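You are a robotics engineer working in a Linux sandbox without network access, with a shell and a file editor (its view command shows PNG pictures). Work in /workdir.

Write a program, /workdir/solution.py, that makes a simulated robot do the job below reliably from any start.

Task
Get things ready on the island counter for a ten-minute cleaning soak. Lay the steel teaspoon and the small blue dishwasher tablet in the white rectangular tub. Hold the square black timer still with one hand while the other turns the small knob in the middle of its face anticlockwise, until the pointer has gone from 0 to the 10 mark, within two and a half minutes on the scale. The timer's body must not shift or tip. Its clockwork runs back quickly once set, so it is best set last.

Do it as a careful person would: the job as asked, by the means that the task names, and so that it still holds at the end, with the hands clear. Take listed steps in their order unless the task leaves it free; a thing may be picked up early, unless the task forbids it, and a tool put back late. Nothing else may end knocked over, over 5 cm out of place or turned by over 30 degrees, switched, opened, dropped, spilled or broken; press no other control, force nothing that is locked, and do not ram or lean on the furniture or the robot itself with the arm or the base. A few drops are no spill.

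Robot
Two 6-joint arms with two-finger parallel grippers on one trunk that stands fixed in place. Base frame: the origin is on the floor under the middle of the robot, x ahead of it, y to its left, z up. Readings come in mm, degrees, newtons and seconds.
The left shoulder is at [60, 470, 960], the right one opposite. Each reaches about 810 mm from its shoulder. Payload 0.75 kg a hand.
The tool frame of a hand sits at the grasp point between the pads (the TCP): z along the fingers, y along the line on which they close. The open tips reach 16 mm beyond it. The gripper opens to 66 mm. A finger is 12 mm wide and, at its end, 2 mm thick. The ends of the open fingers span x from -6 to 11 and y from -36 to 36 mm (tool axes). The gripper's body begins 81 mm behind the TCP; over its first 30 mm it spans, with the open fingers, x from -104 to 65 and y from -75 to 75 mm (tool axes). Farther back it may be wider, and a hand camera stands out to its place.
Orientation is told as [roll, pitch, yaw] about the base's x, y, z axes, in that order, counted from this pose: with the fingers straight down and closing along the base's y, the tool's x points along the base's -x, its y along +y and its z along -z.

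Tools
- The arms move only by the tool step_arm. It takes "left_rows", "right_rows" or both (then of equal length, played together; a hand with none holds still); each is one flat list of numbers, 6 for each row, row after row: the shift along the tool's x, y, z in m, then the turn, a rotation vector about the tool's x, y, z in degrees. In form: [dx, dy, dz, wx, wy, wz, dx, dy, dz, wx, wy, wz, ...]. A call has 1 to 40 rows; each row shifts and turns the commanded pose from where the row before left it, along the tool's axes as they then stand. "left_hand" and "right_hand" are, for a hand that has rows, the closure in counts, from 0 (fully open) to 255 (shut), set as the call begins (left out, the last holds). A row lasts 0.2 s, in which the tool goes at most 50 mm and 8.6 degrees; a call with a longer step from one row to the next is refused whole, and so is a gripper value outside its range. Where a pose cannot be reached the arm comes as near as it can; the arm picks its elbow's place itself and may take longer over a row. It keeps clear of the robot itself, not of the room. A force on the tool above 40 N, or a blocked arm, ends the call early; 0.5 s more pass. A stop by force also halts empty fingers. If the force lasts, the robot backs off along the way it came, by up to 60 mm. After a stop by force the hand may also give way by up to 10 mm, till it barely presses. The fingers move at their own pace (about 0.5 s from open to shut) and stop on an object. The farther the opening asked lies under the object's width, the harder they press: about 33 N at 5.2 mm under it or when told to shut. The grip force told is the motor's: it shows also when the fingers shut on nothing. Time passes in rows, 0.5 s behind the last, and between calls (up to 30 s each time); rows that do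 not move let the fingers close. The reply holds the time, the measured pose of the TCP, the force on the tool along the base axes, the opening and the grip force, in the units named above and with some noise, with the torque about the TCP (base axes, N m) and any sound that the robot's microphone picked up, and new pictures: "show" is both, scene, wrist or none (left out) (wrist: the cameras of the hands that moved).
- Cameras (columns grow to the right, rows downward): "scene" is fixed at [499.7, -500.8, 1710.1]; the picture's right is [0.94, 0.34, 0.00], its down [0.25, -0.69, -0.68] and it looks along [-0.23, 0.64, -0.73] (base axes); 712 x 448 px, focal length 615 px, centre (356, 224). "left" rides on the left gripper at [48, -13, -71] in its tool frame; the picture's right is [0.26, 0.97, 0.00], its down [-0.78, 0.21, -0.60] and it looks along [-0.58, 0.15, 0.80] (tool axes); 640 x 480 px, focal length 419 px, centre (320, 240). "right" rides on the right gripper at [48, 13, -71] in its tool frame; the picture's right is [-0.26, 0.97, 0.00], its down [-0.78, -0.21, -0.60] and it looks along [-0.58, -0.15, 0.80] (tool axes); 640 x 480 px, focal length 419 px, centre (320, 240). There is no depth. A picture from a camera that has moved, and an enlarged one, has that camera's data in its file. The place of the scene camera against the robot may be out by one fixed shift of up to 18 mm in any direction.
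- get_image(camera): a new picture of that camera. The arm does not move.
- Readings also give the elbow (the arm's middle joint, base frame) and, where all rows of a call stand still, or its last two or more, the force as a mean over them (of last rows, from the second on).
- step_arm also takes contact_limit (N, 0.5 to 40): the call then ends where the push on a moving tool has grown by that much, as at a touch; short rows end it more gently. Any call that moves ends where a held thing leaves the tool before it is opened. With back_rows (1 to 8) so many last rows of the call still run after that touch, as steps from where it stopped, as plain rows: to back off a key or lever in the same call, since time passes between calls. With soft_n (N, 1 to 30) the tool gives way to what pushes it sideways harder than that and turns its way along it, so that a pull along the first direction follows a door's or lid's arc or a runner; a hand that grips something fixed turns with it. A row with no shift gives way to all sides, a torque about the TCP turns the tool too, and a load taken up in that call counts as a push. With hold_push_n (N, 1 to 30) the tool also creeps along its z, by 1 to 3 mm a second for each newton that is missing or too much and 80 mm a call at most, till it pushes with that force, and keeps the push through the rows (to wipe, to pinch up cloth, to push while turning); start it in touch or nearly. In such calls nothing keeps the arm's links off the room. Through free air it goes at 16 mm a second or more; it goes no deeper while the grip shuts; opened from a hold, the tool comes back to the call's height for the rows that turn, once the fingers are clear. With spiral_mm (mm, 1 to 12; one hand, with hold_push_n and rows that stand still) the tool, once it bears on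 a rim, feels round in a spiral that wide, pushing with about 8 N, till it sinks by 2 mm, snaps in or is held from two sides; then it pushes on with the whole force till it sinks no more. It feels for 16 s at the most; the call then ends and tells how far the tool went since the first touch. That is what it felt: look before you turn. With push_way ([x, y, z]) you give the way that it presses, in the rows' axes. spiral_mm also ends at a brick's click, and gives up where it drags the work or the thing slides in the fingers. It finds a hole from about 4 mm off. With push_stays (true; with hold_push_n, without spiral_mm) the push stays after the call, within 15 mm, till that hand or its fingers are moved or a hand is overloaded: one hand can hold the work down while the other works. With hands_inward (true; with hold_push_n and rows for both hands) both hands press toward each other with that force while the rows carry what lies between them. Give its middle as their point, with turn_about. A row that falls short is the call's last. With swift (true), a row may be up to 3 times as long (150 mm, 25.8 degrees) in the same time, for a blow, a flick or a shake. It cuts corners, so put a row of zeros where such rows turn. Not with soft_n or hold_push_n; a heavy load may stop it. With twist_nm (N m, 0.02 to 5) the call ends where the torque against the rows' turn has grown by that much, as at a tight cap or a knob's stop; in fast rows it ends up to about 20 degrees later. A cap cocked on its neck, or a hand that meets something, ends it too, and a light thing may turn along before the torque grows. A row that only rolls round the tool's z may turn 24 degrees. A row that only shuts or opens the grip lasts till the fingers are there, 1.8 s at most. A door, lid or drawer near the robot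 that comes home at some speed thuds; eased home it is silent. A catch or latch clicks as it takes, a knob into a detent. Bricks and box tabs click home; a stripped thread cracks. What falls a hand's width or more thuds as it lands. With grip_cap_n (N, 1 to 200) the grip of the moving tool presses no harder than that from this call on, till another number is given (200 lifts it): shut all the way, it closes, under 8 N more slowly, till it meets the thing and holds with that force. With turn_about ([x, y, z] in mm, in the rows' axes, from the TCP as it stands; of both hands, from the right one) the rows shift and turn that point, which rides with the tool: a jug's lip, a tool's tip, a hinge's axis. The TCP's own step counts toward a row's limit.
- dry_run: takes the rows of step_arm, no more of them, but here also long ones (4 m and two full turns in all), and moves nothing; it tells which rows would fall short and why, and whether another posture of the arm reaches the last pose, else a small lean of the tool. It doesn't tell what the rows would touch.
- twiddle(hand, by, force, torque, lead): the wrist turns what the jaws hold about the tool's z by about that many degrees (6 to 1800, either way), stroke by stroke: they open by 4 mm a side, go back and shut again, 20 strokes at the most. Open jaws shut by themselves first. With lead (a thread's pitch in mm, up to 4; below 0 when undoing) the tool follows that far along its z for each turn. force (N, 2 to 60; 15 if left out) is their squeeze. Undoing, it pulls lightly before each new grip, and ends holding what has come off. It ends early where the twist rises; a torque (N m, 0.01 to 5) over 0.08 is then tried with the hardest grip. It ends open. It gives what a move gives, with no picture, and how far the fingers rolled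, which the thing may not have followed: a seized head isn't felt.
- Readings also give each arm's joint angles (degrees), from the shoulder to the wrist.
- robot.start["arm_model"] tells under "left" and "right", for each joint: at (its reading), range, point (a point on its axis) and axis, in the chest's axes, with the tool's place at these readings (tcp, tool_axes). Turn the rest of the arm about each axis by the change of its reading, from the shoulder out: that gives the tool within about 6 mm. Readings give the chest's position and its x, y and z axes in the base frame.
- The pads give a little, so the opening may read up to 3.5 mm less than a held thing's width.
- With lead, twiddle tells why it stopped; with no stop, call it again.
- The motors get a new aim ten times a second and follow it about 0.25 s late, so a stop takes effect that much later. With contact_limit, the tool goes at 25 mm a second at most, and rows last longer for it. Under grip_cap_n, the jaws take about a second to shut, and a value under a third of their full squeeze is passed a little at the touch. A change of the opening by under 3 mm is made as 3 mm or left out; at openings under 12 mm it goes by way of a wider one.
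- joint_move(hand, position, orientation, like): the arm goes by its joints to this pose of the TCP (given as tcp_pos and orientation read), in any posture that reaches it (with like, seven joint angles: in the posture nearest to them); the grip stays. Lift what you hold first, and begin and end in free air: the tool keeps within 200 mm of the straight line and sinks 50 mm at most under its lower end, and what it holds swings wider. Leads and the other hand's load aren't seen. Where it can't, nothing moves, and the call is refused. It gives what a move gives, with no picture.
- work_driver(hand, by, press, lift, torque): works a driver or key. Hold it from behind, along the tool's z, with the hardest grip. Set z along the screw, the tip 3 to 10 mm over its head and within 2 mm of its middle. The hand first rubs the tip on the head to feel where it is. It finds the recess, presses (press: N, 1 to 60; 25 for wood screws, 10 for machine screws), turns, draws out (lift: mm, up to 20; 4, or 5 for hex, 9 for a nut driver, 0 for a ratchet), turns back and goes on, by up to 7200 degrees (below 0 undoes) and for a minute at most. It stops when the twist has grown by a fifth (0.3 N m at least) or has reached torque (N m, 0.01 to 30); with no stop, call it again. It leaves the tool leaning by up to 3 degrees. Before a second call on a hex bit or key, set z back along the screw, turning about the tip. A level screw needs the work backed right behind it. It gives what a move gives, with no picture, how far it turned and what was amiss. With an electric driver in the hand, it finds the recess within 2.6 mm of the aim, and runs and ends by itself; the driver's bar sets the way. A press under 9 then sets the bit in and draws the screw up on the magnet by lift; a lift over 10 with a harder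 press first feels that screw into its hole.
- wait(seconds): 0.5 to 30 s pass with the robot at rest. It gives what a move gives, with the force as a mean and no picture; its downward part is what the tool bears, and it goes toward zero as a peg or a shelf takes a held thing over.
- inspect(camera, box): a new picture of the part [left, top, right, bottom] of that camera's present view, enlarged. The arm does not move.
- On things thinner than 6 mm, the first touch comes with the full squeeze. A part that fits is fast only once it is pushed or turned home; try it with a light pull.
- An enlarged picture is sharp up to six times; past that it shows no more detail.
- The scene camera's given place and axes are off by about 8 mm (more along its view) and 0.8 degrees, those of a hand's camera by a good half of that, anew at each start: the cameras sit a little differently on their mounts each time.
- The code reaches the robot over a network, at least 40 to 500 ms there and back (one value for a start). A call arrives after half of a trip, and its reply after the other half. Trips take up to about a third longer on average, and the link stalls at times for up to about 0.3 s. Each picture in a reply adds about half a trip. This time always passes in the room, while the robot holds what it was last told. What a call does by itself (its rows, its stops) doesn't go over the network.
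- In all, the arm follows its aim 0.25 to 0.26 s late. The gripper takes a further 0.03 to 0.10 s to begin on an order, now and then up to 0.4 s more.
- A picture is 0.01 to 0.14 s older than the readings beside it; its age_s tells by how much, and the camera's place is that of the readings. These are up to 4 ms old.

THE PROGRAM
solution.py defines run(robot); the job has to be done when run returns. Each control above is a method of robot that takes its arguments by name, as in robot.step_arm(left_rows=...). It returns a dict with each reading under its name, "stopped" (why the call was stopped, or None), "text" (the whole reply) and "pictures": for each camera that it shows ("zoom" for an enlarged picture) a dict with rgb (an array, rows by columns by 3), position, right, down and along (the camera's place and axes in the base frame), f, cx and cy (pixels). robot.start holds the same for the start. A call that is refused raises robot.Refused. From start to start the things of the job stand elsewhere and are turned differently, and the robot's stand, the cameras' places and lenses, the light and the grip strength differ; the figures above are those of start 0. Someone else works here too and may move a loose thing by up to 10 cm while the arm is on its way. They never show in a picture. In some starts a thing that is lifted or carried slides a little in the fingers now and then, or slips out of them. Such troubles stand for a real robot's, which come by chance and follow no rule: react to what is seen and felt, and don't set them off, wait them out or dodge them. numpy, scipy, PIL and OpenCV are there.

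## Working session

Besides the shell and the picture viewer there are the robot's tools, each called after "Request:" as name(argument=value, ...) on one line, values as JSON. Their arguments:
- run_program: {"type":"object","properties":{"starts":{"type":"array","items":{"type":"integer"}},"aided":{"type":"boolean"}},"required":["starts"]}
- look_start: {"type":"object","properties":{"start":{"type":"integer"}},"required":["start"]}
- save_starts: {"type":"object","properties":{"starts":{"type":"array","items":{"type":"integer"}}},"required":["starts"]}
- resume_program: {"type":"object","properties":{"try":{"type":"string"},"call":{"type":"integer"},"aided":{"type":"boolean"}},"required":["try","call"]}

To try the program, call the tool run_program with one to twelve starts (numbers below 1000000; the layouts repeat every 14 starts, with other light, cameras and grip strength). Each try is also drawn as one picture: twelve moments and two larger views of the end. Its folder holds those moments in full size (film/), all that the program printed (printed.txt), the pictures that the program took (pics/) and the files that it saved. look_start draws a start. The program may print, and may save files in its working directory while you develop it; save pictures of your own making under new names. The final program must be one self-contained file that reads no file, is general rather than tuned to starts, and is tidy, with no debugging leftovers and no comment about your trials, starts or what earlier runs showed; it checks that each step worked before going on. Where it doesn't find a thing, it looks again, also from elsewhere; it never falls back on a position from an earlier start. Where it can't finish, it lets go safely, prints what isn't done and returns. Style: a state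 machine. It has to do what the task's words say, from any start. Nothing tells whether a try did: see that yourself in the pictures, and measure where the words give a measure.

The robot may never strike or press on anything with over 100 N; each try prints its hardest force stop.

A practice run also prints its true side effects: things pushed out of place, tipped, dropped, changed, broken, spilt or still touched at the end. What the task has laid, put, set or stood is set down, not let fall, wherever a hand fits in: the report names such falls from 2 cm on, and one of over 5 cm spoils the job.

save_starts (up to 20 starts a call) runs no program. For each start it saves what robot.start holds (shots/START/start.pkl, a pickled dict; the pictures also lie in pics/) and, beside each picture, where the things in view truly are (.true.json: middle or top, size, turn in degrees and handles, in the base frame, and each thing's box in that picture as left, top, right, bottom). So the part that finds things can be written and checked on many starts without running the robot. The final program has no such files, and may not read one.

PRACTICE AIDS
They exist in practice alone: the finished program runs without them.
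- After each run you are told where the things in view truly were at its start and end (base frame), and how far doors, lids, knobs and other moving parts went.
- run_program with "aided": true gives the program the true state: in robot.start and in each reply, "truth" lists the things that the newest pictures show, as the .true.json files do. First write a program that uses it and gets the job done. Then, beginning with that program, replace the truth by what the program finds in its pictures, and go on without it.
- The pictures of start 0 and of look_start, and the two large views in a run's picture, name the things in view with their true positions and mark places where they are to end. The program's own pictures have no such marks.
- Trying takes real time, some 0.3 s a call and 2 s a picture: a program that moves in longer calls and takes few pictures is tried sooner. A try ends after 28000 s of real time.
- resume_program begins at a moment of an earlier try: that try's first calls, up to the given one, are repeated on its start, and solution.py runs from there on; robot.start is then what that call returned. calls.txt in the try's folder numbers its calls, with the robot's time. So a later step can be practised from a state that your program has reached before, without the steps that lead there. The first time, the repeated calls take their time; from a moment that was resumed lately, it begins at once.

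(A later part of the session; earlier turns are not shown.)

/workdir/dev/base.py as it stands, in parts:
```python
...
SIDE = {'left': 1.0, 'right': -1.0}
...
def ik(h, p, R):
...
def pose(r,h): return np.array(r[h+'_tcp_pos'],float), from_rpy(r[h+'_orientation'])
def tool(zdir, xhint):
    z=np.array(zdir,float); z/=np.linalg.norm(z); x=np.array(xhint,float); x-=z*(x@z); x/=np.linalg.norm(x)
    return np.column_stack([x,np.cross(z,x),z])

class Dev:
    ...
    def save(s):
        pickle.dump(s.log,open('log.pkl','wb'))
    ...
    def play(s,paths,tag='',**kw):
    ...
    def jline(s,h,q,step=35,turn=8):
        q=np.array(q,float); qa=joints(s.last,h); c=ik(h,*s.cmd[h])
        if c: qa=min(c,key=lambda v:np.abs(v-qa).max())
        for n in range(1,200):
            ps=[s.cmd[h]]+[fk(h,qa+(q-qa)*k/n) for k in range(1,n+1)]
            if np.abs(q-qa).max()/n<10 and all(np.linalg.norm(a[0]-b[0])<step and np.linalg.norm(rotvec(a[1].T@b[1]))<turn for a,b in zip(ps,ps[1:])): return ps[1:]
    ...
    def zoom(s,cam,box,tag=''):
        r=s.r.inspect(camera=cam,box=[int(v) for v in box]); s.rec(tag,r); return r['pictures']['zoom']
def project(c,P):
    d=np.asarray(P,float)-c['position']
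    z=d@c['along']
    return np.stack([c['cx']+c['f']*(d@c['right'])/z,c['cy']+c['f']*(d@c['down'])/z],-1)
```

```bash
cd /workdir/runs/002_start4; ls . pics film; cat printed.txt | head -90; cat calls.txt | cut -c1-200
```

```text
.:
calls.txt
film
film.png
log.pkl
pics
printed.txt
solution.py

film:
00_0s.png
01_6s.png
02_6s.png
03_11s.png
04_15s.png
05_19s.png
06_19s.png
07_27s.png
08_28s.png
09_33s.png
10_33s.png
11_37s.png

pics:
000_left.json
000_left.png
000_right.json
000_right.png
000_scene.json
000_scene.png
008_left.json
008_left.png
008_scene.json
008_scene.png
010_left.json
010_left.png
010_scene.json
010_scene.png
012_left.json
012_left.png
012_scene.json
012_scene.png
015_left.json
015_left.png
015_scene.json
015_scene.png
016_left.json
016_left.png
017_left.json
017_left.png
018_left.json
018_left.png
020_left.json
020_left.png
021_left.json
021_left.png
022_zoom.json
022_zoom.png
   1.0 still      l p [ 256.7  134.9 1170.2] err [-0.1  0.   0.1] [0. 0. 0.] q [ 59.6  11.7  53.   -0.1 115.9  59.5] dq [-0.  -0.   0.  -0.   0.1  0. ] F [-4.8, 9.8, -11.1] op 65.9
   1.0 still      r p [ 300.5 -470.5 1158.1] err [ 0.  -0.1 -0.1] [0. 0. 0.] q [  0.  -19.2  90.7  -0.1 108.9  -0.2] dq [ 0.   0.  -0.1  0.   0.   0. ] F [0.5, 0.4, 1.1] op 65.9
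   2.0 still      l p [ 256.7  134.9 1170.3] err [-0.1  0.   0.2] [0. 0. 0.] q [ 59.6  11.7  52.9  -0.1 115.9  59.5] dq [-0.  -0.  -0.1 -0.   0.1  0. ] F [-4.6, 8.6, -10.3] op 65.9
   2.0 still      r p [ 300.5 -470.5 1158.1] err [ 0.  -0.1 -0.1] [0. 0. 0.] q [  0.  -19.2  90.8  -0.1 108.9  -0.2] dq [0. 0. 0. 0. 0. 0.] F [0.4, -0.4, 0.4] op 65.9
time_s: 2.0
left_tcp_pos: [256.7, 134.9, 1170.3]
left_orientation: [0.5, 0.2, -0.1]
left_ft_force: [-4.6, 8.6, -10.3]
left_mean force: [-5.0, 9.33, -10.39]
left_moment: [-0.27, -0.12, -0.01]
left_opening: 65.9
left_grip_force: 0.1
left_joint angles: [59.6, 11.7, 0.0, 52.9, -0.1, 115.9, 59.5]
left_elbow: [119.9, 367.0, 1242.0]
right_tcp_pos: [300.5, -470.5, 1158.1]
right_orientation: [-0.1, 0.4, 0.2]
right_ft_force: [0.4, -0.4, 0.4]
right_mean force: [0.44, 0.26, 0.89]
right_moment: [0.08, 0.01, 0.0]
right_opening: 65.9
right_grip_force: 0.0
right_joint angles: [0.0, -19.2, 0.0, 90.8, -0.1, 108.9, -0.2]
right_elbow: [18.0, -470.0, 1263.0]
left joints allow a turn about the tool's z of: [230.0, -110.0]
right joints allow a turn about the tool's z of: [170.0, -170.0]
chest position: [-0.1, 0.1, 959.9]
chest axes: [[1.0, 0.0, 0.0], [0.0, 1.0, 0.0], [0.0, 0.0, 1.0]]
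   4.8 up         l p [ 332.2  198.6 1303.1] err [ 4.8 -4.  -7.3] [0.9 1.2 0.2] q [ 44.8   6.6  34.1   0.1 110.9   0.1] dq [-0.2  1.6 -0.9  0.1  0.9  0.1] F [-0.2, -1.0, -8.2] op 65.9
   4.8 up         r p [ 325.  -202.4 1311.7] err [-2.4  0.2  1.3] [-0.5  0.  -0.3] q [ 45.7   5.6  33.6  -0.9 111.2   0.3] dq [ 0.7  0.6 -1.4 -0.9  1.2  0.3] F [-4.2, -4.7, -7.2] op 65.9
   6.1 still      l p [ 332.1  198.8 1303.6] err [ 4.7 -3.8 -6.8] [0.9 1.1 0.2] q [ 44.8   6.6  34.    0.1 110.9   0.1] dq [-0.2  1.6 -1.   0.1  0.9  0.1] F [0.8, -2.0, -6.5] op 65.9
   6.1 still      r p [ 325.2 -202.2 1311.6] err [-2.2  0.4  1.2] [-0.5 -0.  -0.2] q [ 45.7   5.6  33.7  -0.9 111.1   0.3] dq [ 0.7  0.6 -1.3 -0.9  1.1  0.3] F [2.7, 2.0, 8.7] op 65.9
   8.7 park       r p [ 418.1 -467.2 1309.8] err [ 5.8  2.8 -7. ] [-0.2  1.2  0.3] q [  0.6   1.   40.2  -0.4 110.1   0. ] dq [ 0.6  1.   0.2 -0.4  0.1  0. ] F [12.1, 1.0, 15.0] op 65.9
  10.3 pose       l p [ 398.2   68.6 1292.9] err [  5.   -4.4 -10.9] [1.2 1.3 0.3] q [49.9  6.4 54.4  0.  60.9  0.2] dq [-0.1  1.4 -0.6  0.   0.9  0.2] F [13.8, -15.2, 15.6] op 65.9
  11.3 still      l p [ 398.4   67.9 1292.9] err [  5.2  -5.1 -10.9] [0.9 1.  0.3] q [49.9  6.4 54.7  0.  60.3  0.2] dq [-0.1  1.4 -0.3  0.   0.3  0.2] F [13.4, -15.1, 15.8] op 65.9
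  14.4 pose       l p [ 398.2   68.3 1291.4] err [  5.   -4.7 -12.4] [ 1.1  0.8 -0.2] q [49.8  6.2 55.1  0.4 60.1 89.5] dq [-0.2  1.2  0.1  0.4  0.1 -0.5] F [11.4, -13.1, 12.6] op 65.9
  15.4 still      l p [ 398.2   68.3 1291.7] err [  5.   -4.7 -12.1] [ 1.1  0.9 -0.1] q [49.8  6.2 55.2  0.4 60.  89.6] dq [-0.2  1.2  0.2  0.4 -0.  -0.4] F [10.0, -12.0, 12.3] op 65.9
  18.4 pose       l p [ 398.2   68.7 1292.6] err [  5.   -4.3 -11.2] [ 1.   0.8 -0.1] q [ 49.8   6.1  55.1   0.2  60.  169.6] dq [-0.2  1.1  0.1  0.2 -0.  -0.4] F [5.3, -6.3, 3.0] op 65.9
  19.4 still      l p [ 398.    68.8 1292.9] err [  4.8  -4.2 -10.9] [1.  0.9 0. ] q [ 49.8   6.1  55.1   0.2  60.  169.8] dq [-0.2  1.1  0.1  0.2 -0.  -0.2] F [5.4, -6.5, 4.2] op 65.9
  26.8 pose       l p [ 396.3   68.8 1294.9] err [ 3.1 -4.2 -8.9] [ 0.6  1.  -0. ] q [ 50.    5.9  55.    0.2  60.1 -89.8] dq [-0.   0.9  0.   0.2  0.1  0.2] F [6.5, -8.2, 7.2] op 65.9
  27.8 still      l p [ 396.2   69.  1295. ] err [ 3.  -4.  -8.8] [ 0.6  0.9 -0. ] q [ 50.    5.9  55.    0.2  60.2 -89.9] dq [-0.   0.9  0.   0.2  0.2  0.1] F [1.3, -2.3, -2.7] op 65.9
time_s: 27.8
left_tcp_pos: [396.2, 69.0, 1295.0]
left_orientation: [58.9, -0.3, -140.0]
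left_ft_force: [1.3, -2.3, -2.7]
left_mean force: [1.48, -1.49, -4.22]
left_moment: [-0.32, -0.13, -0.06]
left_opening: 65.9
left_grip_force: 0.0
left_joint angles: [50.0, 5.9, 0.0, 55.0, 0.2, 60.2, -89.9]
left_elbow: [118.0, 401.0, 1252.0]
right_tcp_pos: [416.3, -468.5, 1311.7]
right_orientation: [-0.2, -29.1, 0.2]
right_ft_force: [4.4, 0.6, 5.7]
right_mean force: [5.49, 0.66, 5.43]
right_moment: [0.0, 0.02, -0.02]
right_opening: 65.9
right_grip_force: 0.0
right_joint angles: [0.4, 0.6, 0.0, 40.2, -0.4, 110.1, 0.0]
right_elbow: [122.9, -469.9, 1259.1]
left joints allow a turn about the tool's z of: [80.0, -260.0]
chest position: [-0.1, 0.1, 959.9]
chest axes: [[1.0, 0.0, 0.0], [0.0, 1.0, 0.0], [0.0, 0.0, 1.0]]
  29.6 grip60     l p [ 396.    69.5 1295.2] err [ 2.8 -3.5 -8.6] [ 0.8  0.9 -0.1] q [ 50.    5.9  55.    0.2  60.4 -90.1] dq [-0.   0.9  0.   0.2  0.4 -0.1] F [-1.4, -0.3, -5.9] op 50.0
  31.2 grip128    l p [ 396.2   69.1 1293.9] err [ 3.  -3.9 -9.9] [ 0.8  0.8 -0. ] q [ 49.9   5.8  55.3   0.1  60.  -90.1] dq [-0.1  0.8  0.3  0.1 -0.  -0.1] F [1.9, -3.7, -2.5] op 33.1
  32.9 grip200    l p [ 395.6   70.3 1295.7] err [ 2.4 -2.7 -8.1] [ 0.9  0.8 -0.1] q [ 49.9   5.8  54.9   0.1  60.5 -90.1] dq [-0.1  0.8 -0.1  0.1  0.5 -0.1] F [-4.3, 3.3, -9.3] op 14.0
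  34.5 grip255    l p [ 396.4   69.4 1295.4] err [ 3.2 -3.6 -8.4] [ 0.6  0.7 -0.1] q [ 49.9   5.8  55.2   0.2  60.  -90.1] dq [-0.1  0.8  0.2  0.2 -0.  -0.1] F [10.6, -12.7, 14.6] op 0.0
  36.4 grip0      l p [ 396.3   69.6 1295.6] err [ 3.1 -3.4 -8.2] [ 0.6  0.7 -0.1] q [ 49.9   5.7  55.2   0.2  60.  -90.1] dq [-0.1  0.7  0.2  0.2 -0.  -0.1] F [4.2, -5.6, 1.8] op 65.5
dict_keys(['stopped', 'text', '3.20 times; it has an f, cx and cy of its own', 'truth', 'pictures']) 3.20 times; it has an f, cx and cy of its own
{'position': array([ 390.6,  152.1, 1320.7]), 'right': array([ 0.5, -0.2,  0.8]), 'down': array([-0.9, -0.2,  0.5]), 'along': array([ 0. , -1. , -0.3]), 'f': 1340.1, 'cx': 384.0, 'cy': 448.0, 'age_s': 0.036, 'rgb': (480, 640, 3)}
{'stopped': None, 'text': 'left hand would fall short: row 1 (row 1: the arm is stretched; short by 338.0 mm and 0.0 degrees; no clear posture reaches the last pose from here)', 'left hand would fall short': 'row 1 (row 1: the arm is stretched; short by 338.0 mm and 0.0 degrees; no clear posture reaches the last pose from here)', 'truth': [{'name': 'teaspoon', 'centre': [380.0, 180.0, 955.0], 'size': [137.0, 27.0, 12.0], 'yaw': 0.0, 'tilt': 2, 'foot_top_z': [947.0, 963.0]}, {'name': 'white spoon tub', 'top': [658.0, 195.0, 954.0], 'size': [182.0, 122.0], 'yaw': 163.0}, {'name': 'dishwasher tablet', 'centre': [396.0, 237.0, 958.0], 'size': [36.0, 26.0, 16.0], 'yaw': -3.0, 'tilt': 0, 'foot_top_z': [950.0, 966.0]}, {'name': 'visual timer', 'centre': [403.0, 36.0, 1048.0], 'size': [196.0, 62.0, 196.0], 'yaw': 47.0, 'tilt': 0, 'foot_top_z': [950.0, 1146.0]}, {'name': 'timer dial', 'centre': [435.0, 5.0, 1048.0], 'handles': [[438.0, 3.0, 1048.0]], 'moves': 'turns', 'axis': [0.73, -0.68, 0.0], 'pivot': [426.0, 14.0, 1048.0], 'now': 0.0, 'shut_open':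 [0.0, 330.0]}, {'name': 'spoon tub', 'centre': [658.0, 195.0, 984.0], 'size': [190.0, 130.0, 68.0], 'yaw': 163.0, 'tilt': 0, 'foot_top_z': [950.0, 1018.0]}], 'pictures': {}}
1 1.0 s step_arm
2 2.0 s step_arm
3 4.8 s step_arm
4 6.1 s step_arm
5 8.7 s step_arm
6 10.3 s step_arm
7 11.3 s step_arm
8 14.4 s step_arm
9 15.4 s step_arm
10 18.4 s step_arm
11 19.4 s step_arm
12 26.8 s step_arm
13 27.8 s step_arm
14 29.6 s step_arm
15 31.2 s step_arm
16 32.9 s step_arm
17 34.5 s step_arm
18 36.4 s step_arm
19 36.6 s inspect
20 36.8 s dry_run
```

View /workdir/runs/002_start4/film.png

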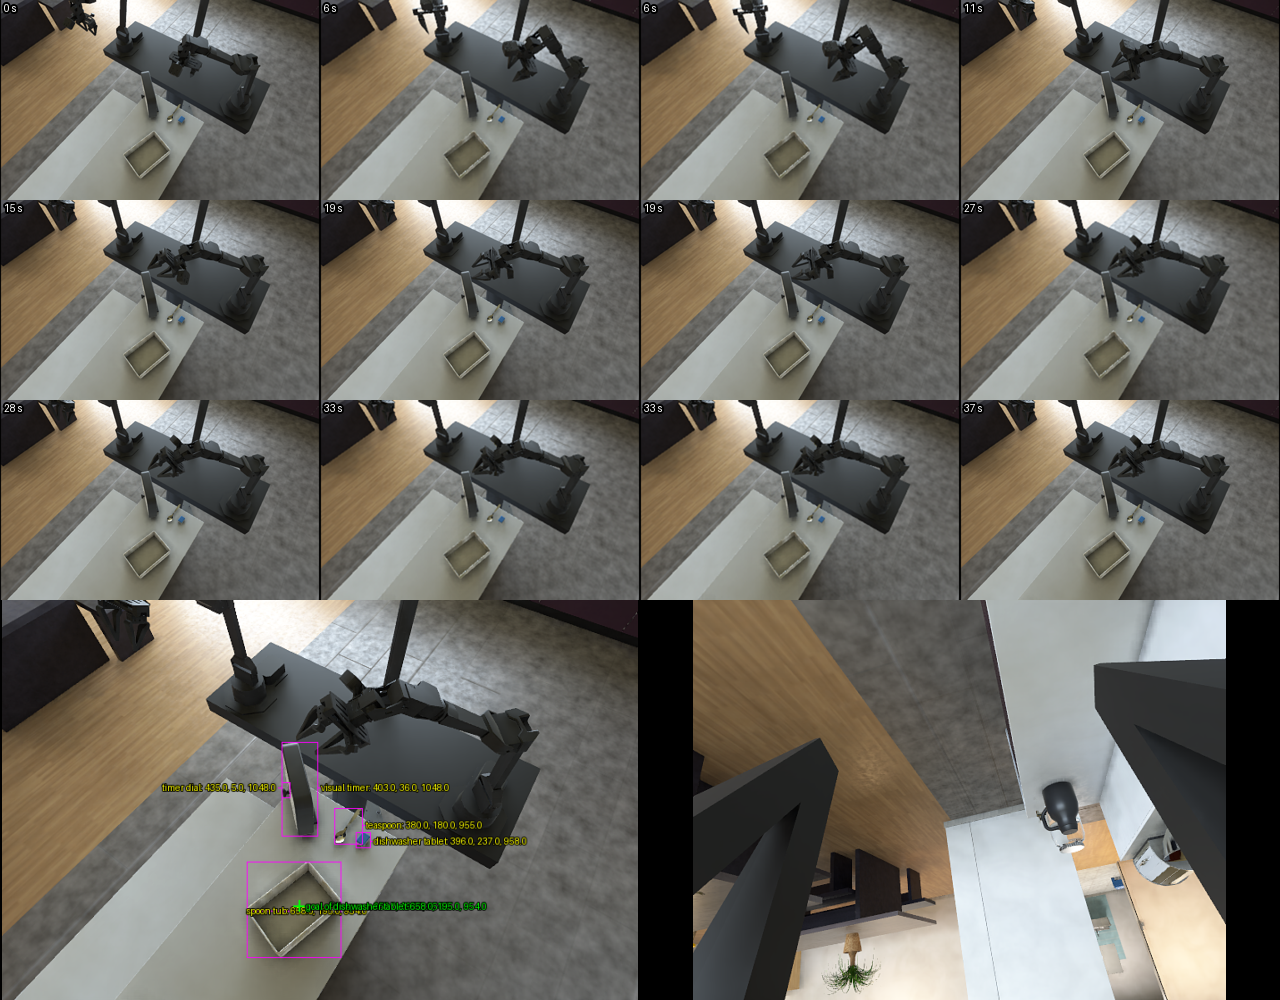

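```bash
cd /workdir/dev && cat > e2.py <<'EOF'
def run(robot):
    d=Dev(robot)
    try:
        d.play({h:d.jline(h,[20,0,35,0,110,0]) for h in SIDE},'up')
        sc=robot.start['pictures']['scene']
        a=sc['along']; 
        # gripper held across the scene camera's view
        P=np.array([440,150,1230.])
        v=P-sc['position']; v/=np.linalg.norm(v)
        z=np.cross(v,[0,0,1.]); z/=np.linalg.norm(z)
        if z[1]>0: z=-z
        up=np.cross(z,v); up*=np.sign(up[2])
        for k,xh in enumerate([-up,v,up,-v]):
            R=tool(z,xh); p=P+z*110
            qs=ik('left',p,R); print(qs)
            q=max(qs,key=lambda q:-abs(q[3]))
            d.play({'left':d.jline('left',q)+[(p,R)]*2},'pose')
            for g in (0,200):
                d.play({'left':[d.cmd['left']]*4},'g',left_hand=g)
                c=project(sc,P+z*0)
                d.zoom('scene',[c[0]-130,max(0,c[1]-95),c[0]+130,max(0,c[1]-95)+190],'zoom')
    finally:
        d.save()
EOF
cat base.py e2.py > ../solution.py; python3 -c "
from base import *
for i in range(20):
    s=pickle.load(open(f'../shots/{i}/start.pkl','rb')); c=s['pictures']['scene']; print(i,c['position'],project(c,[440,150,1230.]))
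"
```

```text
0 [ 499.7 -500.8 1710.1] [488.4 115.8]
1 [ 645.   474.4 1739.5] [392.6 222.3]
2 [1122.4  -17.1 1530.5] [398.6 110.3]
3 [ 158.2  539.7 1762.4] [266.8 263.7]
4 [ 791.8  347.  1890.3] [374.9 205.6]
5 [ 487.7  792.8 1516.6] [516.3 169.1]
6 [ 747.7  740.3 1572.8] [333.  169.8]
7 [ -30.5  676.1 1526.3] [274.8 160.5]
8 [ 750.1 -398.5 1706.1] [375.5 114.2]
9 [ 943.8 -368.9 1678.5] [373.5 139.4]
10 [ 610.2  657.7 1734.8] [322.8 200.9]
11 [1191.3 -266.9 1737.8] [464.4 125.6]
12 [-437.6 -823.9 1991.8] [348.8 179.2]
13 [ 265.2  630.4 1647.7] [277.4 213.4]
14 [ 370.8  640.6 1565.6] [251.9 200.2]
15 [ 620.1  458.1 1760.2] [390.1 232.4]
16 [ 380.3 -633.2 1573.4] [363.8 132.3]
17 [ 307.4  668.4 1707. ] [314.6 255.8]
18 [1250.3 -257.6 1606.2] [478.5 120.4]
19 [ 357.3  636.9 2162.4] [383.9 288.2]
```

Request:
run_program(starts=[11], aided=true)

```text
start 11: the program ran to its end; ended at 36 s after 21 calls; force stops 0; side effects: none; picture: runs/003_start11/film.png
truly, at the start (base frame, mm): teaspoon middle [492.0, 294.0, 956.0], turned -27.0 degrees; white spoon tub top [686.0, 257.0, 954.0], turned -173.0 degrees; dishwasher tablet middle [542.0, 181.0, 958.0], turned -128.0 degrees; visual timer middle [472.0, 69.0, 1048.0], turned -7.0 degrees; timer dial middle [467.0, 25.0, 1048.0], turned to 0.0 degrees (shut 0.0, open 330.0); spoon tub middle [686.0, 257.0, 984.0], turned -173.0 degrees
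truly, at the end (base frame, mm): teaspoon middle [492.0, 294.0, 956.0], turned -27.0 degrees; white spoon tub top [686.0, 257.0, 954.0], turned -173.0 degrees; dishwasher tablet middle [542.0, 181.0, 958.0], turned -128.0 degrees; visual timer middle [472.0, 69.0, 1048.0], turned -7.0 degrees; timer dial middle [467.0, 25.0, 1048.0], turned to 0.0 degrees (shut 0.0, open 330.0); spoon tub middle [686.0, 257.0, 984.0], turned -173.0 degrees
truly, parts that move: timer dial turns from 0 (shut) to 330 (open) degrees: 0 at the start, 0 to 0 on the way, 0 at the end
ose       l p [ 386.4   56.6 1234.6] err [-0.2  2.8  4.6] [-0.2 -0.6  0.2] q [  29.4   26.5   57.2   89.7   89.4 -114.9] dq [-0.3 -0.4 -0.2 -0.2  0.1  0. ] F [3.0, 0.5, 5.9] op 65.9
   9.6 g          l p [ 386.5   56.4 1234.1] err [-0.1  2.6  4.1] [-0.1 -0.5  0.2] q [  29.4   26.5   57.2   89.7   89.4 -114.9] dq [-0.3 -0.4 -0.2 -0.2  0.1  0. ] F [0.7, 0.7, 4.8] op 65.9
  11.8 g          l p [ 386.9   56.  1232.9] err [0.3 2.2 2.9] [-0.1 -0.4  0.2] q [  29.5   26.6   57.3   89.7   89.4 -114.9] dq [-0.2 -0.3 -0.1 -0.2  0.1  0. ] F [-5.0, 4.4, 0.9] op 14.4
[array([ 29.7,  26.9,  57.4,  89.9,  89.3, -24.9]), array([ 29.7,  26.9,  57.4, -90.1, -89.3, 155.1])]
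  15.6 pose       l p [ 387.7   55.4 1230.8] err [1.1 1.6 0.8] [-0.2 -0.5  0.2] q [ 29.5  26.9  57.2  89.9  89.5 -25.3] dq [-0.2 -0.  -0.2 -0.   0.2 -0.4] F [1.8, 0.6, 2.9] op 14.4
  17.5 g          l p [ 387.8   55.3 1230.5] err [1.2 1.5 0.5] [ 0.  -0.1  0.2] q [ 29.5  27.   57.2  89.9  89.4 -25. ] dq [-0.2  0.1 -0.2 -0.   0.1 -0.1] F [-4.0, 3.0, -0.5] op 65.9
  19.7 g          l p [ 387.8   55.1 1230.4] err [1.2 1.3 0.4] [ 0.1 -0.1  0.2] q [ 29.5  27.   57.2  89.9  89.4 -24.8] dq [-0.2  0.1 -0.2 -0.   0.1  0.1] F [-5.6, 4.8, -1.9] op 14.1
[array([29.7, 26.9, 57.4, 89.9, 89.3, 65.1]), array([  29.7,   26.9,   57.4,  -90.1,  -89.3, -114.9])]
  23.4 pose       l p [ 388.1   54.6 1228.9] err [ 1.5  0.8 -1.1] [0.1 0.  0.1] q [29.5 27.  57.5 89.9 89.4 65. ] dq [-0.2  0.1  0.1 -0.   0.1 -0.1] F [-5.3, 3.9, -2.4] op 14.1
  25.3 g          l p [ 388.1   54.5 1228.9] err [ 1.5  0.7 -1.1] [0.1 0.  0.1] q [29.5 27.  57.4 89.9 89.4 65. ] dq [-0.2  0.1  0.  -0.   0.1 -0.1] F [-5.4, 4.8, -3.0] op 65.9
  27.4 g          l p [ 388.1   54.4 1228.9] err [ 1.5  0.6 -1.1] [0.1 0.  0.1] q [29.6 27.  57.4 89.9 89.4 65. ] dq [-0.1  0.1  0.  -0.   0.1 -0.1] F [-5.6, 4.6, -2.2] op 14.4
[array([ 29.7,  26.9,  57.4,  89.9,  89.3, 155.1]), array([ 29.7,  26.9,  57.4, -90.1, -89.3, -24.9])]
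  31.1 pose       l p [ 388.1   54.2 1228.6] err [ 1.5  0.4 -1.4] [ 0.  -0.1  0.1] q [ 29.6  27.1  57.4  89.8  89.4 154.8] dq [-0.1  0.2  0.  -0.1  0.1 -0.3] F [-6.9, 4.8, -2.9] op 14.4
  33.0 g          l p [ 388.    54.1 1228.8] err [ 1.4  0.3 -1.2] [0.2 0.2 0.1] q [ 29.6  27.1  57.3  89.8  89.3 155.2] dq [-0.1  0.2 -0.1 -0.1 -0.   0.1] F [-11.4, 7.1, -4.8] op 65.9
  35.2 g          l p [ 387.8   54.  1229. ] err [ 1.2  0.2 -1. ] [0.2 0.1 0.1] q [ 29.6  27.1  57.3  89.8  89.3 155.2] dq [-0.1  0.2 -0.1 -0.1 -0.   0.1] F [-4.4, 3.0, -2.7] op 14.4
```

```bash
cd /workdir/dev && cat > v.py <<'EOF'
from base import *
L=pickle.load(open('../runs/003_start11/log.pkl','rb'))
ims=[]
for i,(tag,cmd,r) in enumerate(L):
    if tag=='zoom':
        c=r['pictures']['zoom']; im=c['rgb'][:,:,::-1].copy()
        im=(255*(im/255.)**0.55).astype(np.uint8)
        p,R=pose(L[i-1][2],'left')
        k=len(ims)//2
        ax=0 if k%2==0 else 1
        for z in range(-200,21,20):
            for a in range(-120,121,20):
                u=project(c,p+R[:,2]*z+R[:,ax]*a)
                cv2.circle(im,tuple(int(v) for v in u),2 if (a or z) else 4,(0,0,255) if a>0 else (0,255,0) if a<0 else (255,0,0),-1)
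        ims.append(im); print(im.shape,c['f'])
cv2.imwrite('../my/g1.png',np.vstack([np.hstack(ims[0:2]),np.hstack(ims[2:4])]))
cv2.imwrite('../my/g2.png',np.vstack([np.hstack(ims[4:6]),np.hstack(ims[6:8])]))
EOF
python3 v.py
```

```text
(448, 712, 3) 1451.1
(448, 712, 3) 1451.1
(448, 712, 3) 1451.1
(448, 712, 3) 1451.1
(448, 712, 3) 1451.1
(448, 712, 3) 1451.1
(448, 712, 3) 1451.1
(448, 712, 3) 1451.1
```

View /workdir/my/g1.png

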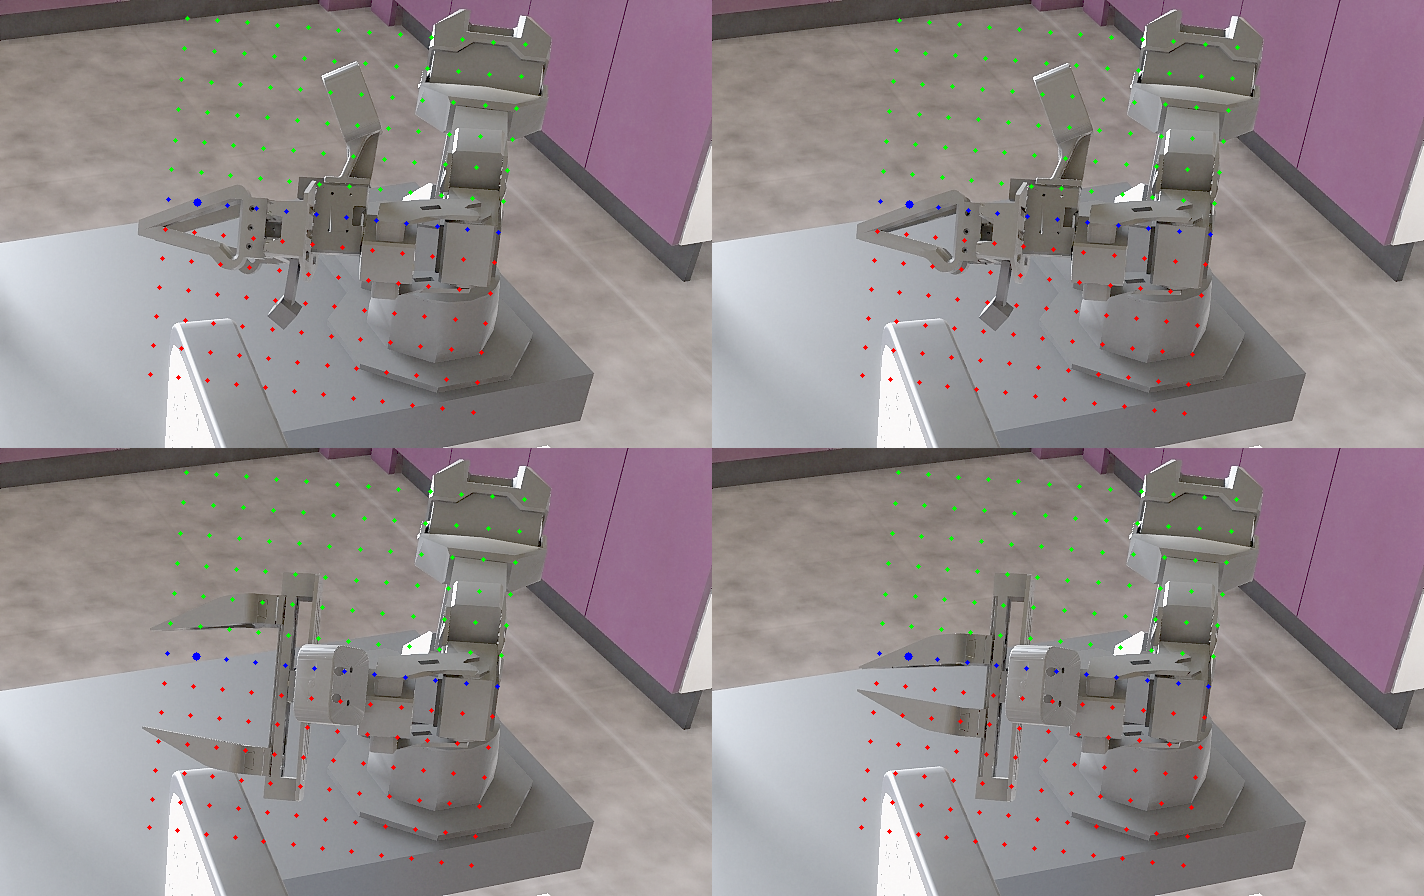

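View /workdir/my/g2.png

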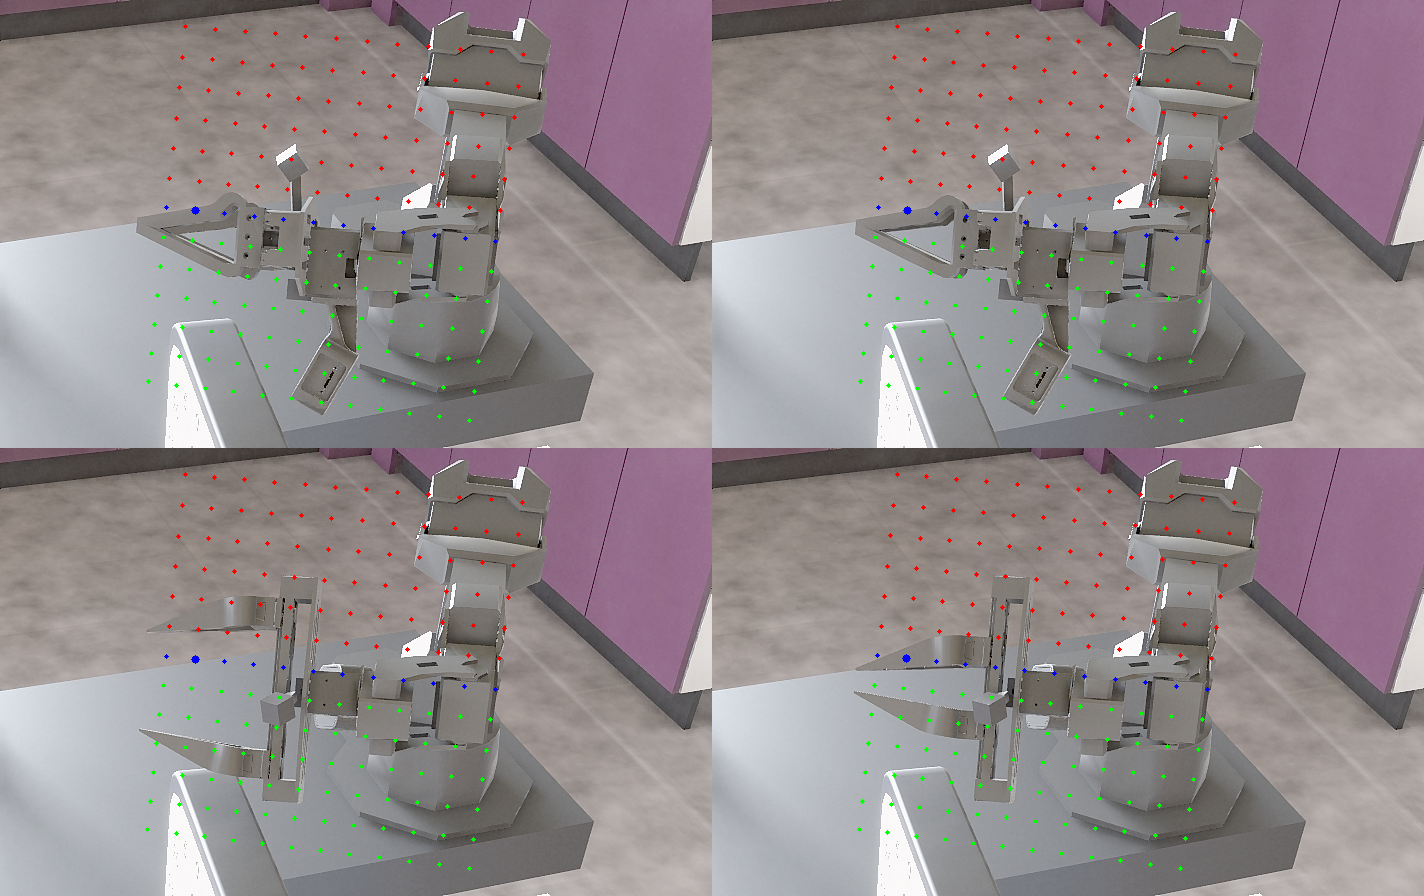

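```bash
cd /workdir/dev && cat > e3.py <<'EOF'
def run(robot):
    d=Dev(robot)
    try:
        d.play({h:d.jline(h,[-10,0,35,0,110,0]) for h in SIDE},'up')
        T={t['name']:t for t in robot.start['truth']}
        sc=robot.start['pictures']['scene']
        for n,s in (('visual timer',150),('timer dial',45),('teaspoon',80),('spoon tub',130),('dishwasher tablet',45)):
            if n not in T: continue
            P=np.array(T[n]['centre']); c=project(sc,P); w=s*sc['f']/np.linalg.norm(P-sc['position'])
            d.zoom('scene',[max(0,c[0]-w*1.3),max(0,c[1]-w),min(712,c[0]+w*1.3),min(448,c[1]+w)],n)
        pickle.dump(T,open('truth.pkl','wb'))
    finally:
        d.save()
EOF
cat base.py e3.py > ../solution.py
```

```text
(no output)
```

Request:
run_program(starts=[7,5,2,13], aided=true)

```text
start 7: the program ran to its end; ended at 4 s after 6 calls; force stops 0; side effects: none; picture: runs/004_start7/film.png
truly, at the start (base frame, mm): teaspoon middle [382.0, -83.0, 955.0], turned -2.0 degrees; dishwasher tablet middle [379.0, -22.0, 958.0], turned -151.0 degrees; visual timer middle [494.0, -211.0, 1048.0], turned -130.0 degrees; timer dial middle [461.0, -182.0, 1048.0], turned to 0.0 degrees (shut 0.0, open 330.0); spoon tub middle [514.0, 46.0, 984.0], turned -5.0 degrees
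truly, at the end (base frame, mm): teaspoon middle [382.0, -83.0, 955.0], turned -2.0 degrees; dishwasher tablet middle [379.0, -22.0, 958.0], turned -151.0 degrees; visual timer middle [494.0, -211.0, 1048.0], turned -130.0 degrees; timer dial middle [461.0, -182.0, 1048.0], turned to 0.0 degrees (shut 0.0, open 330.0)
truly, parts that move: timer dial turns from 0 (shut) to 330 (open) degrees: 0 at the start, 0 to 0 on the way, 0 at the end
   3.0 up         l p [ 398.8  529.1 1342.7] err [-2.2 -1.   0.6] [-0.2  0.1 -0.1] q [-10.1  -0.2  35.    0.3 110.4   0. ] dq [-0.1 -0.2  0.   0.3  0.4  0. ] F [-5.6, -2.1, -7.1] op 66.0
   3.0 up         r p [ 407.6 -536.7 1327.8] err [  6.6  -6.6 -14.3] [1.7 2.1 0. ] q [-12.1   0.5  37.4   2.3 109.6  -0.3] dq [-2.1  0.5  2.4  2.3 -0.4 -0.3] F [-0.5, 1.6, -9.8] op 66.0

start 5: the program ran to its end; ended at 6 s after 5 calls; force stops 0; side effects: none; picture: runs/004_start5/film.png
truly, at the start (base frame, mm): teaspoon middle [472.0, 29.0, 956.0], turned 42.0 degrees; white spoon tub top [721.0, 171.0, 954.0], turned -105.0 degrees; dishwasher tablet middle [513.0, -61.0, 958.0], turned -179.0 degrees; visual timer middle [581.0, -20.0, 1048.0], turned -90.0 degrees; timer dial middle [537.0, -20.0, 1048.0], turned to 0.0 degrees (shut 0.0, open 330.0)
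truly, at the end (base frame, mm): teaspoon middle [472.0, 29.0, 956.0], turned 42.0 degrees; white spoon tub top [721.0, 171.0, 954.0], turned -105.0 degrees; dishwasher tablet middle [513.0, -61.0, 958.0], turned -179.0 degrees; visual timer middle [581.0, -20.0, 1048.0], turned -90.0 degrees; timer dial middle [537.0, -20.0, 1048.0], turned to 0.0 degrees (shut 0.0, open 330.0)
truly, parts that move: timer dial turns from 0 (shut) to 330 (open) degrees: 0 at the start, 0 to 0 on the way, 0 at the end
   4.0 up         l p [ 408.3  536.5 1331.9] err [  7.3   6.4 -10.2] [-1.5  1.6  0.2] q [-11.8   1.3  35.4   2.  110.2  -0.1] dq [-1.8  1.3  0.4  2.   0.2 -0.1] F [0.0, -1.3, -8.9] op 66.0
   4.0 up         r p [ 409.5 -533.8 1331.3] err [  8.5  -3.7 -10.8] [ 1.6  1.7 -0.1] q [-11.4   1.4  35.4   1.8 110.3   0.2] dq [-1.4  1.4  0.4  1.8  0.3  0.2] F [5.5, -0.8, 5.8] op 66.0

start 2: the program ran to its end; ended at 5 s after 6 calls; force stops 0; side effects: none; picture: runs/004_start2/film.png
truly, at the start (base frame, mm): teaspoon middle [410.0, 192.0, 956.0], turned -93.0 degrees; white spoon tub top [609.0, 200.0, 954.0], turned 98.0 degrees; dishwasher tablet middle [369.0, 71.0, 958.0], turned 2.0 degrees; visual timer middle [510.0, 3.0, 1048.0], turned -5.0 degrees; timer dial middle [506.0, -41.0, 1048.0], turned to 0.0 degrees (shut 0.0, open 330.0); spoon tub middle [609.0, 200.0, 984.0], turned 98.0 degrees
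truly, at the end (base frame, mm): teaspoon middle [410.0, 192.0, 956.0], turned -93.0 degrees; white spoon tub top [609.0, 200.0, 954.0], turned 98.0 degrees; dishwasher tablet middle [369.0, 71.0, 958.0], turned 2.0 degrees; visual timer middle [510.0, 3.0, 1048.0], turned -5.0 degrees; timer dial middle [506.0, -41.0, 1048.0], turned to 0.0 degrees (shut 0.0, open 330.0)
truly, parts that move: timer dial turns from 0 (shut) to 330 (open) degrees: 0 at the start, 0 to 0 on the way, 0 at the end
   3.6 up         l p [ 405.8  535.5 1332.7] err [ 4.8  5.4 -9.4] [-1.1  1.1 -0. ] q [-11.7   0.   37.2   1.8 109.1  -0.4] dq [-1.7 -0.   2.2  1.8 -0.9 -0.4] F [-1.7, 0.3, -11.8] op 66.1
   3.6 up         r p [ 409.9 -533.7 1329.4] err [  8.9  -3.6 -12.7] [ 1.7  2.  -0. ] q [-11.3   1.4  35.8   2.  110.2   0.2] dq [-1.3  1.4  0.8  2.   0.2  0.2] F [-0.8, 1.7, -13.5] op 66.1

start 13: the program ran to its end; ended at 7 s after 6 calls; force stops 0; side effects: none; picture: runs/004_start13/film.png
truly, at the start (base frame, mm): teaspoon middle [331.0, -88.0, 955.0], turned 5.0 degrees; white spoon tub top [560.0, 115.0, 954.0], turned -106.0 degrees; dishwasher tablet middle [431.0, 38.0, 958.0], turned 21.0 degrees; visual timer middle [499.0, -86.0, 1048.0], turned -151.0 degrees; timer dial middle [478.0, -47.0, 1048.0], turned to 0.0 degrees (shut 0.0, open 330.0); spoon tub middle [560.0, 115.0, 984.0], turned -106.0 degrees; muffin cup middle [410.0, 104.0, 801.0], turned -180.0 degrees; muffin cup middle [510.0, 103.0, 801.0], turned -180.0 degrees
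truly, at the end (base frame, mm): teaspoon middle [331.0, -88.0, 955.0], turned 5.0 degrees; dishwasher tablet middle [431.0, 38.0, 958.0], turned 21.0 degrees; visual timer middle [499.0, -86.0, 1048.0], turned -151.0 degrees; timer dial middle [478.0, -47.0, 1048.0], turned to 0.0 degrees (shut 0.0, open 330.0)
truly, parts that move: timer dial turns from 0 (shut) to 330 (open) degrees: 0 at the start, 0 to 0 on the way, 0 at the end
   4.6 up         l p [ 406.8  537.  1333.3] err [ 5.8  6.9 -8.8] [-1.4  1.5 -0. ] q [-12.1   1.   35.5   2.2 110.2  -0.5] dq [-2.1  1.   0.5  2.2  0.2 -0.5] F [0.7, 0.2, -5.4] op 66.0
   4.6 up         r p [ 407.7 -540.1 1331.6] err [  6.7 -10.  -10.5] [ 1.6  1.5 -0. ] q [-12.9   1.1  35.7   2.9 110.   -0.7] dq [-2.9  1.1  0.7  2.9 -0.  -0.7] F [12.9, -0.2, 18.1] op 66.0
```

```bash
cd /workdir/dev && cat > v.py <<'EOF'
from base import *
by={}
for s in (7,5,2,13):
  L=pickle.load(open(f'../runs/004_start{s}/log.pkl','rb'))
  for i,(tag,cmd,r) in enumerate(L):
    if 'zoom' in r.get('pictures',{}):
        c=r['pictures']['zoom']; im=c['rgb'][:,:,::-1].copy()
        im=(255*(im/255.)**0.8).astype(np.uint8)
        by.setdefault(tag,[]).append(im); print(s,tag,im.shape,c['f'])
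def grid(ims,n):
    ims=[cv2.copyMakeBorder(i,0,448-i.shape[0],0,712-i.shape[1],0) for i in ims]
    while len(ims)%n: ims.append(ims[0]*0)
    return np.vstack([np.hstack(ims[k:k+n]) for k in range(0,len(ims),n)])
cv2.imwrite('../my/g1.png',grid(by['visual timer']+by['timer dial'][1:3],3))
cv2.imwrite('../my/g2.png',grid(by['teaspoon']+by['spoon tub'][1:2]+by['dishwasher tablet'][1:2],3))
EOF
python3 v.py
```

```text
7 visual timer (448, 712, 3) 1701.9
7 timer dial (448, 712, 3) 5514.3
7 teaspoon (448, 712, 3) 2902.3
7 spoon tub (448, 712, 3) 1712.5
7 dishwasher tablet (448, 712, 3) 4923.5
5 visual timer (448, 712, 3) 1406.7
5 timer dial (448, 712, 3) 4673.1
5 teaspoon (448, 712, 3) 2651.1
5 dishwasher tablet (448, 712, 3) 5105.8
2 visual timer (448, 712, 3) 1168.3
2 timer dial (448, 712, 3) 3883.3
2 teaspoon (448, 712, 3) 2625.9
2 spoon tub (448, 712, 3) 1371.7
2 dishwasher tablet (448, 712, 3) 4753.7
13 visual timer (448, 712, 3) 1443.5
13 timer dial (448, 712, 3) 4595.2
13 teaspoon (448, 712, 3) 2785.0
13 spoon tub (448, 712, 3) 1531.7
13 dishwasher tablet (448, 712, 3) 4595.2
```

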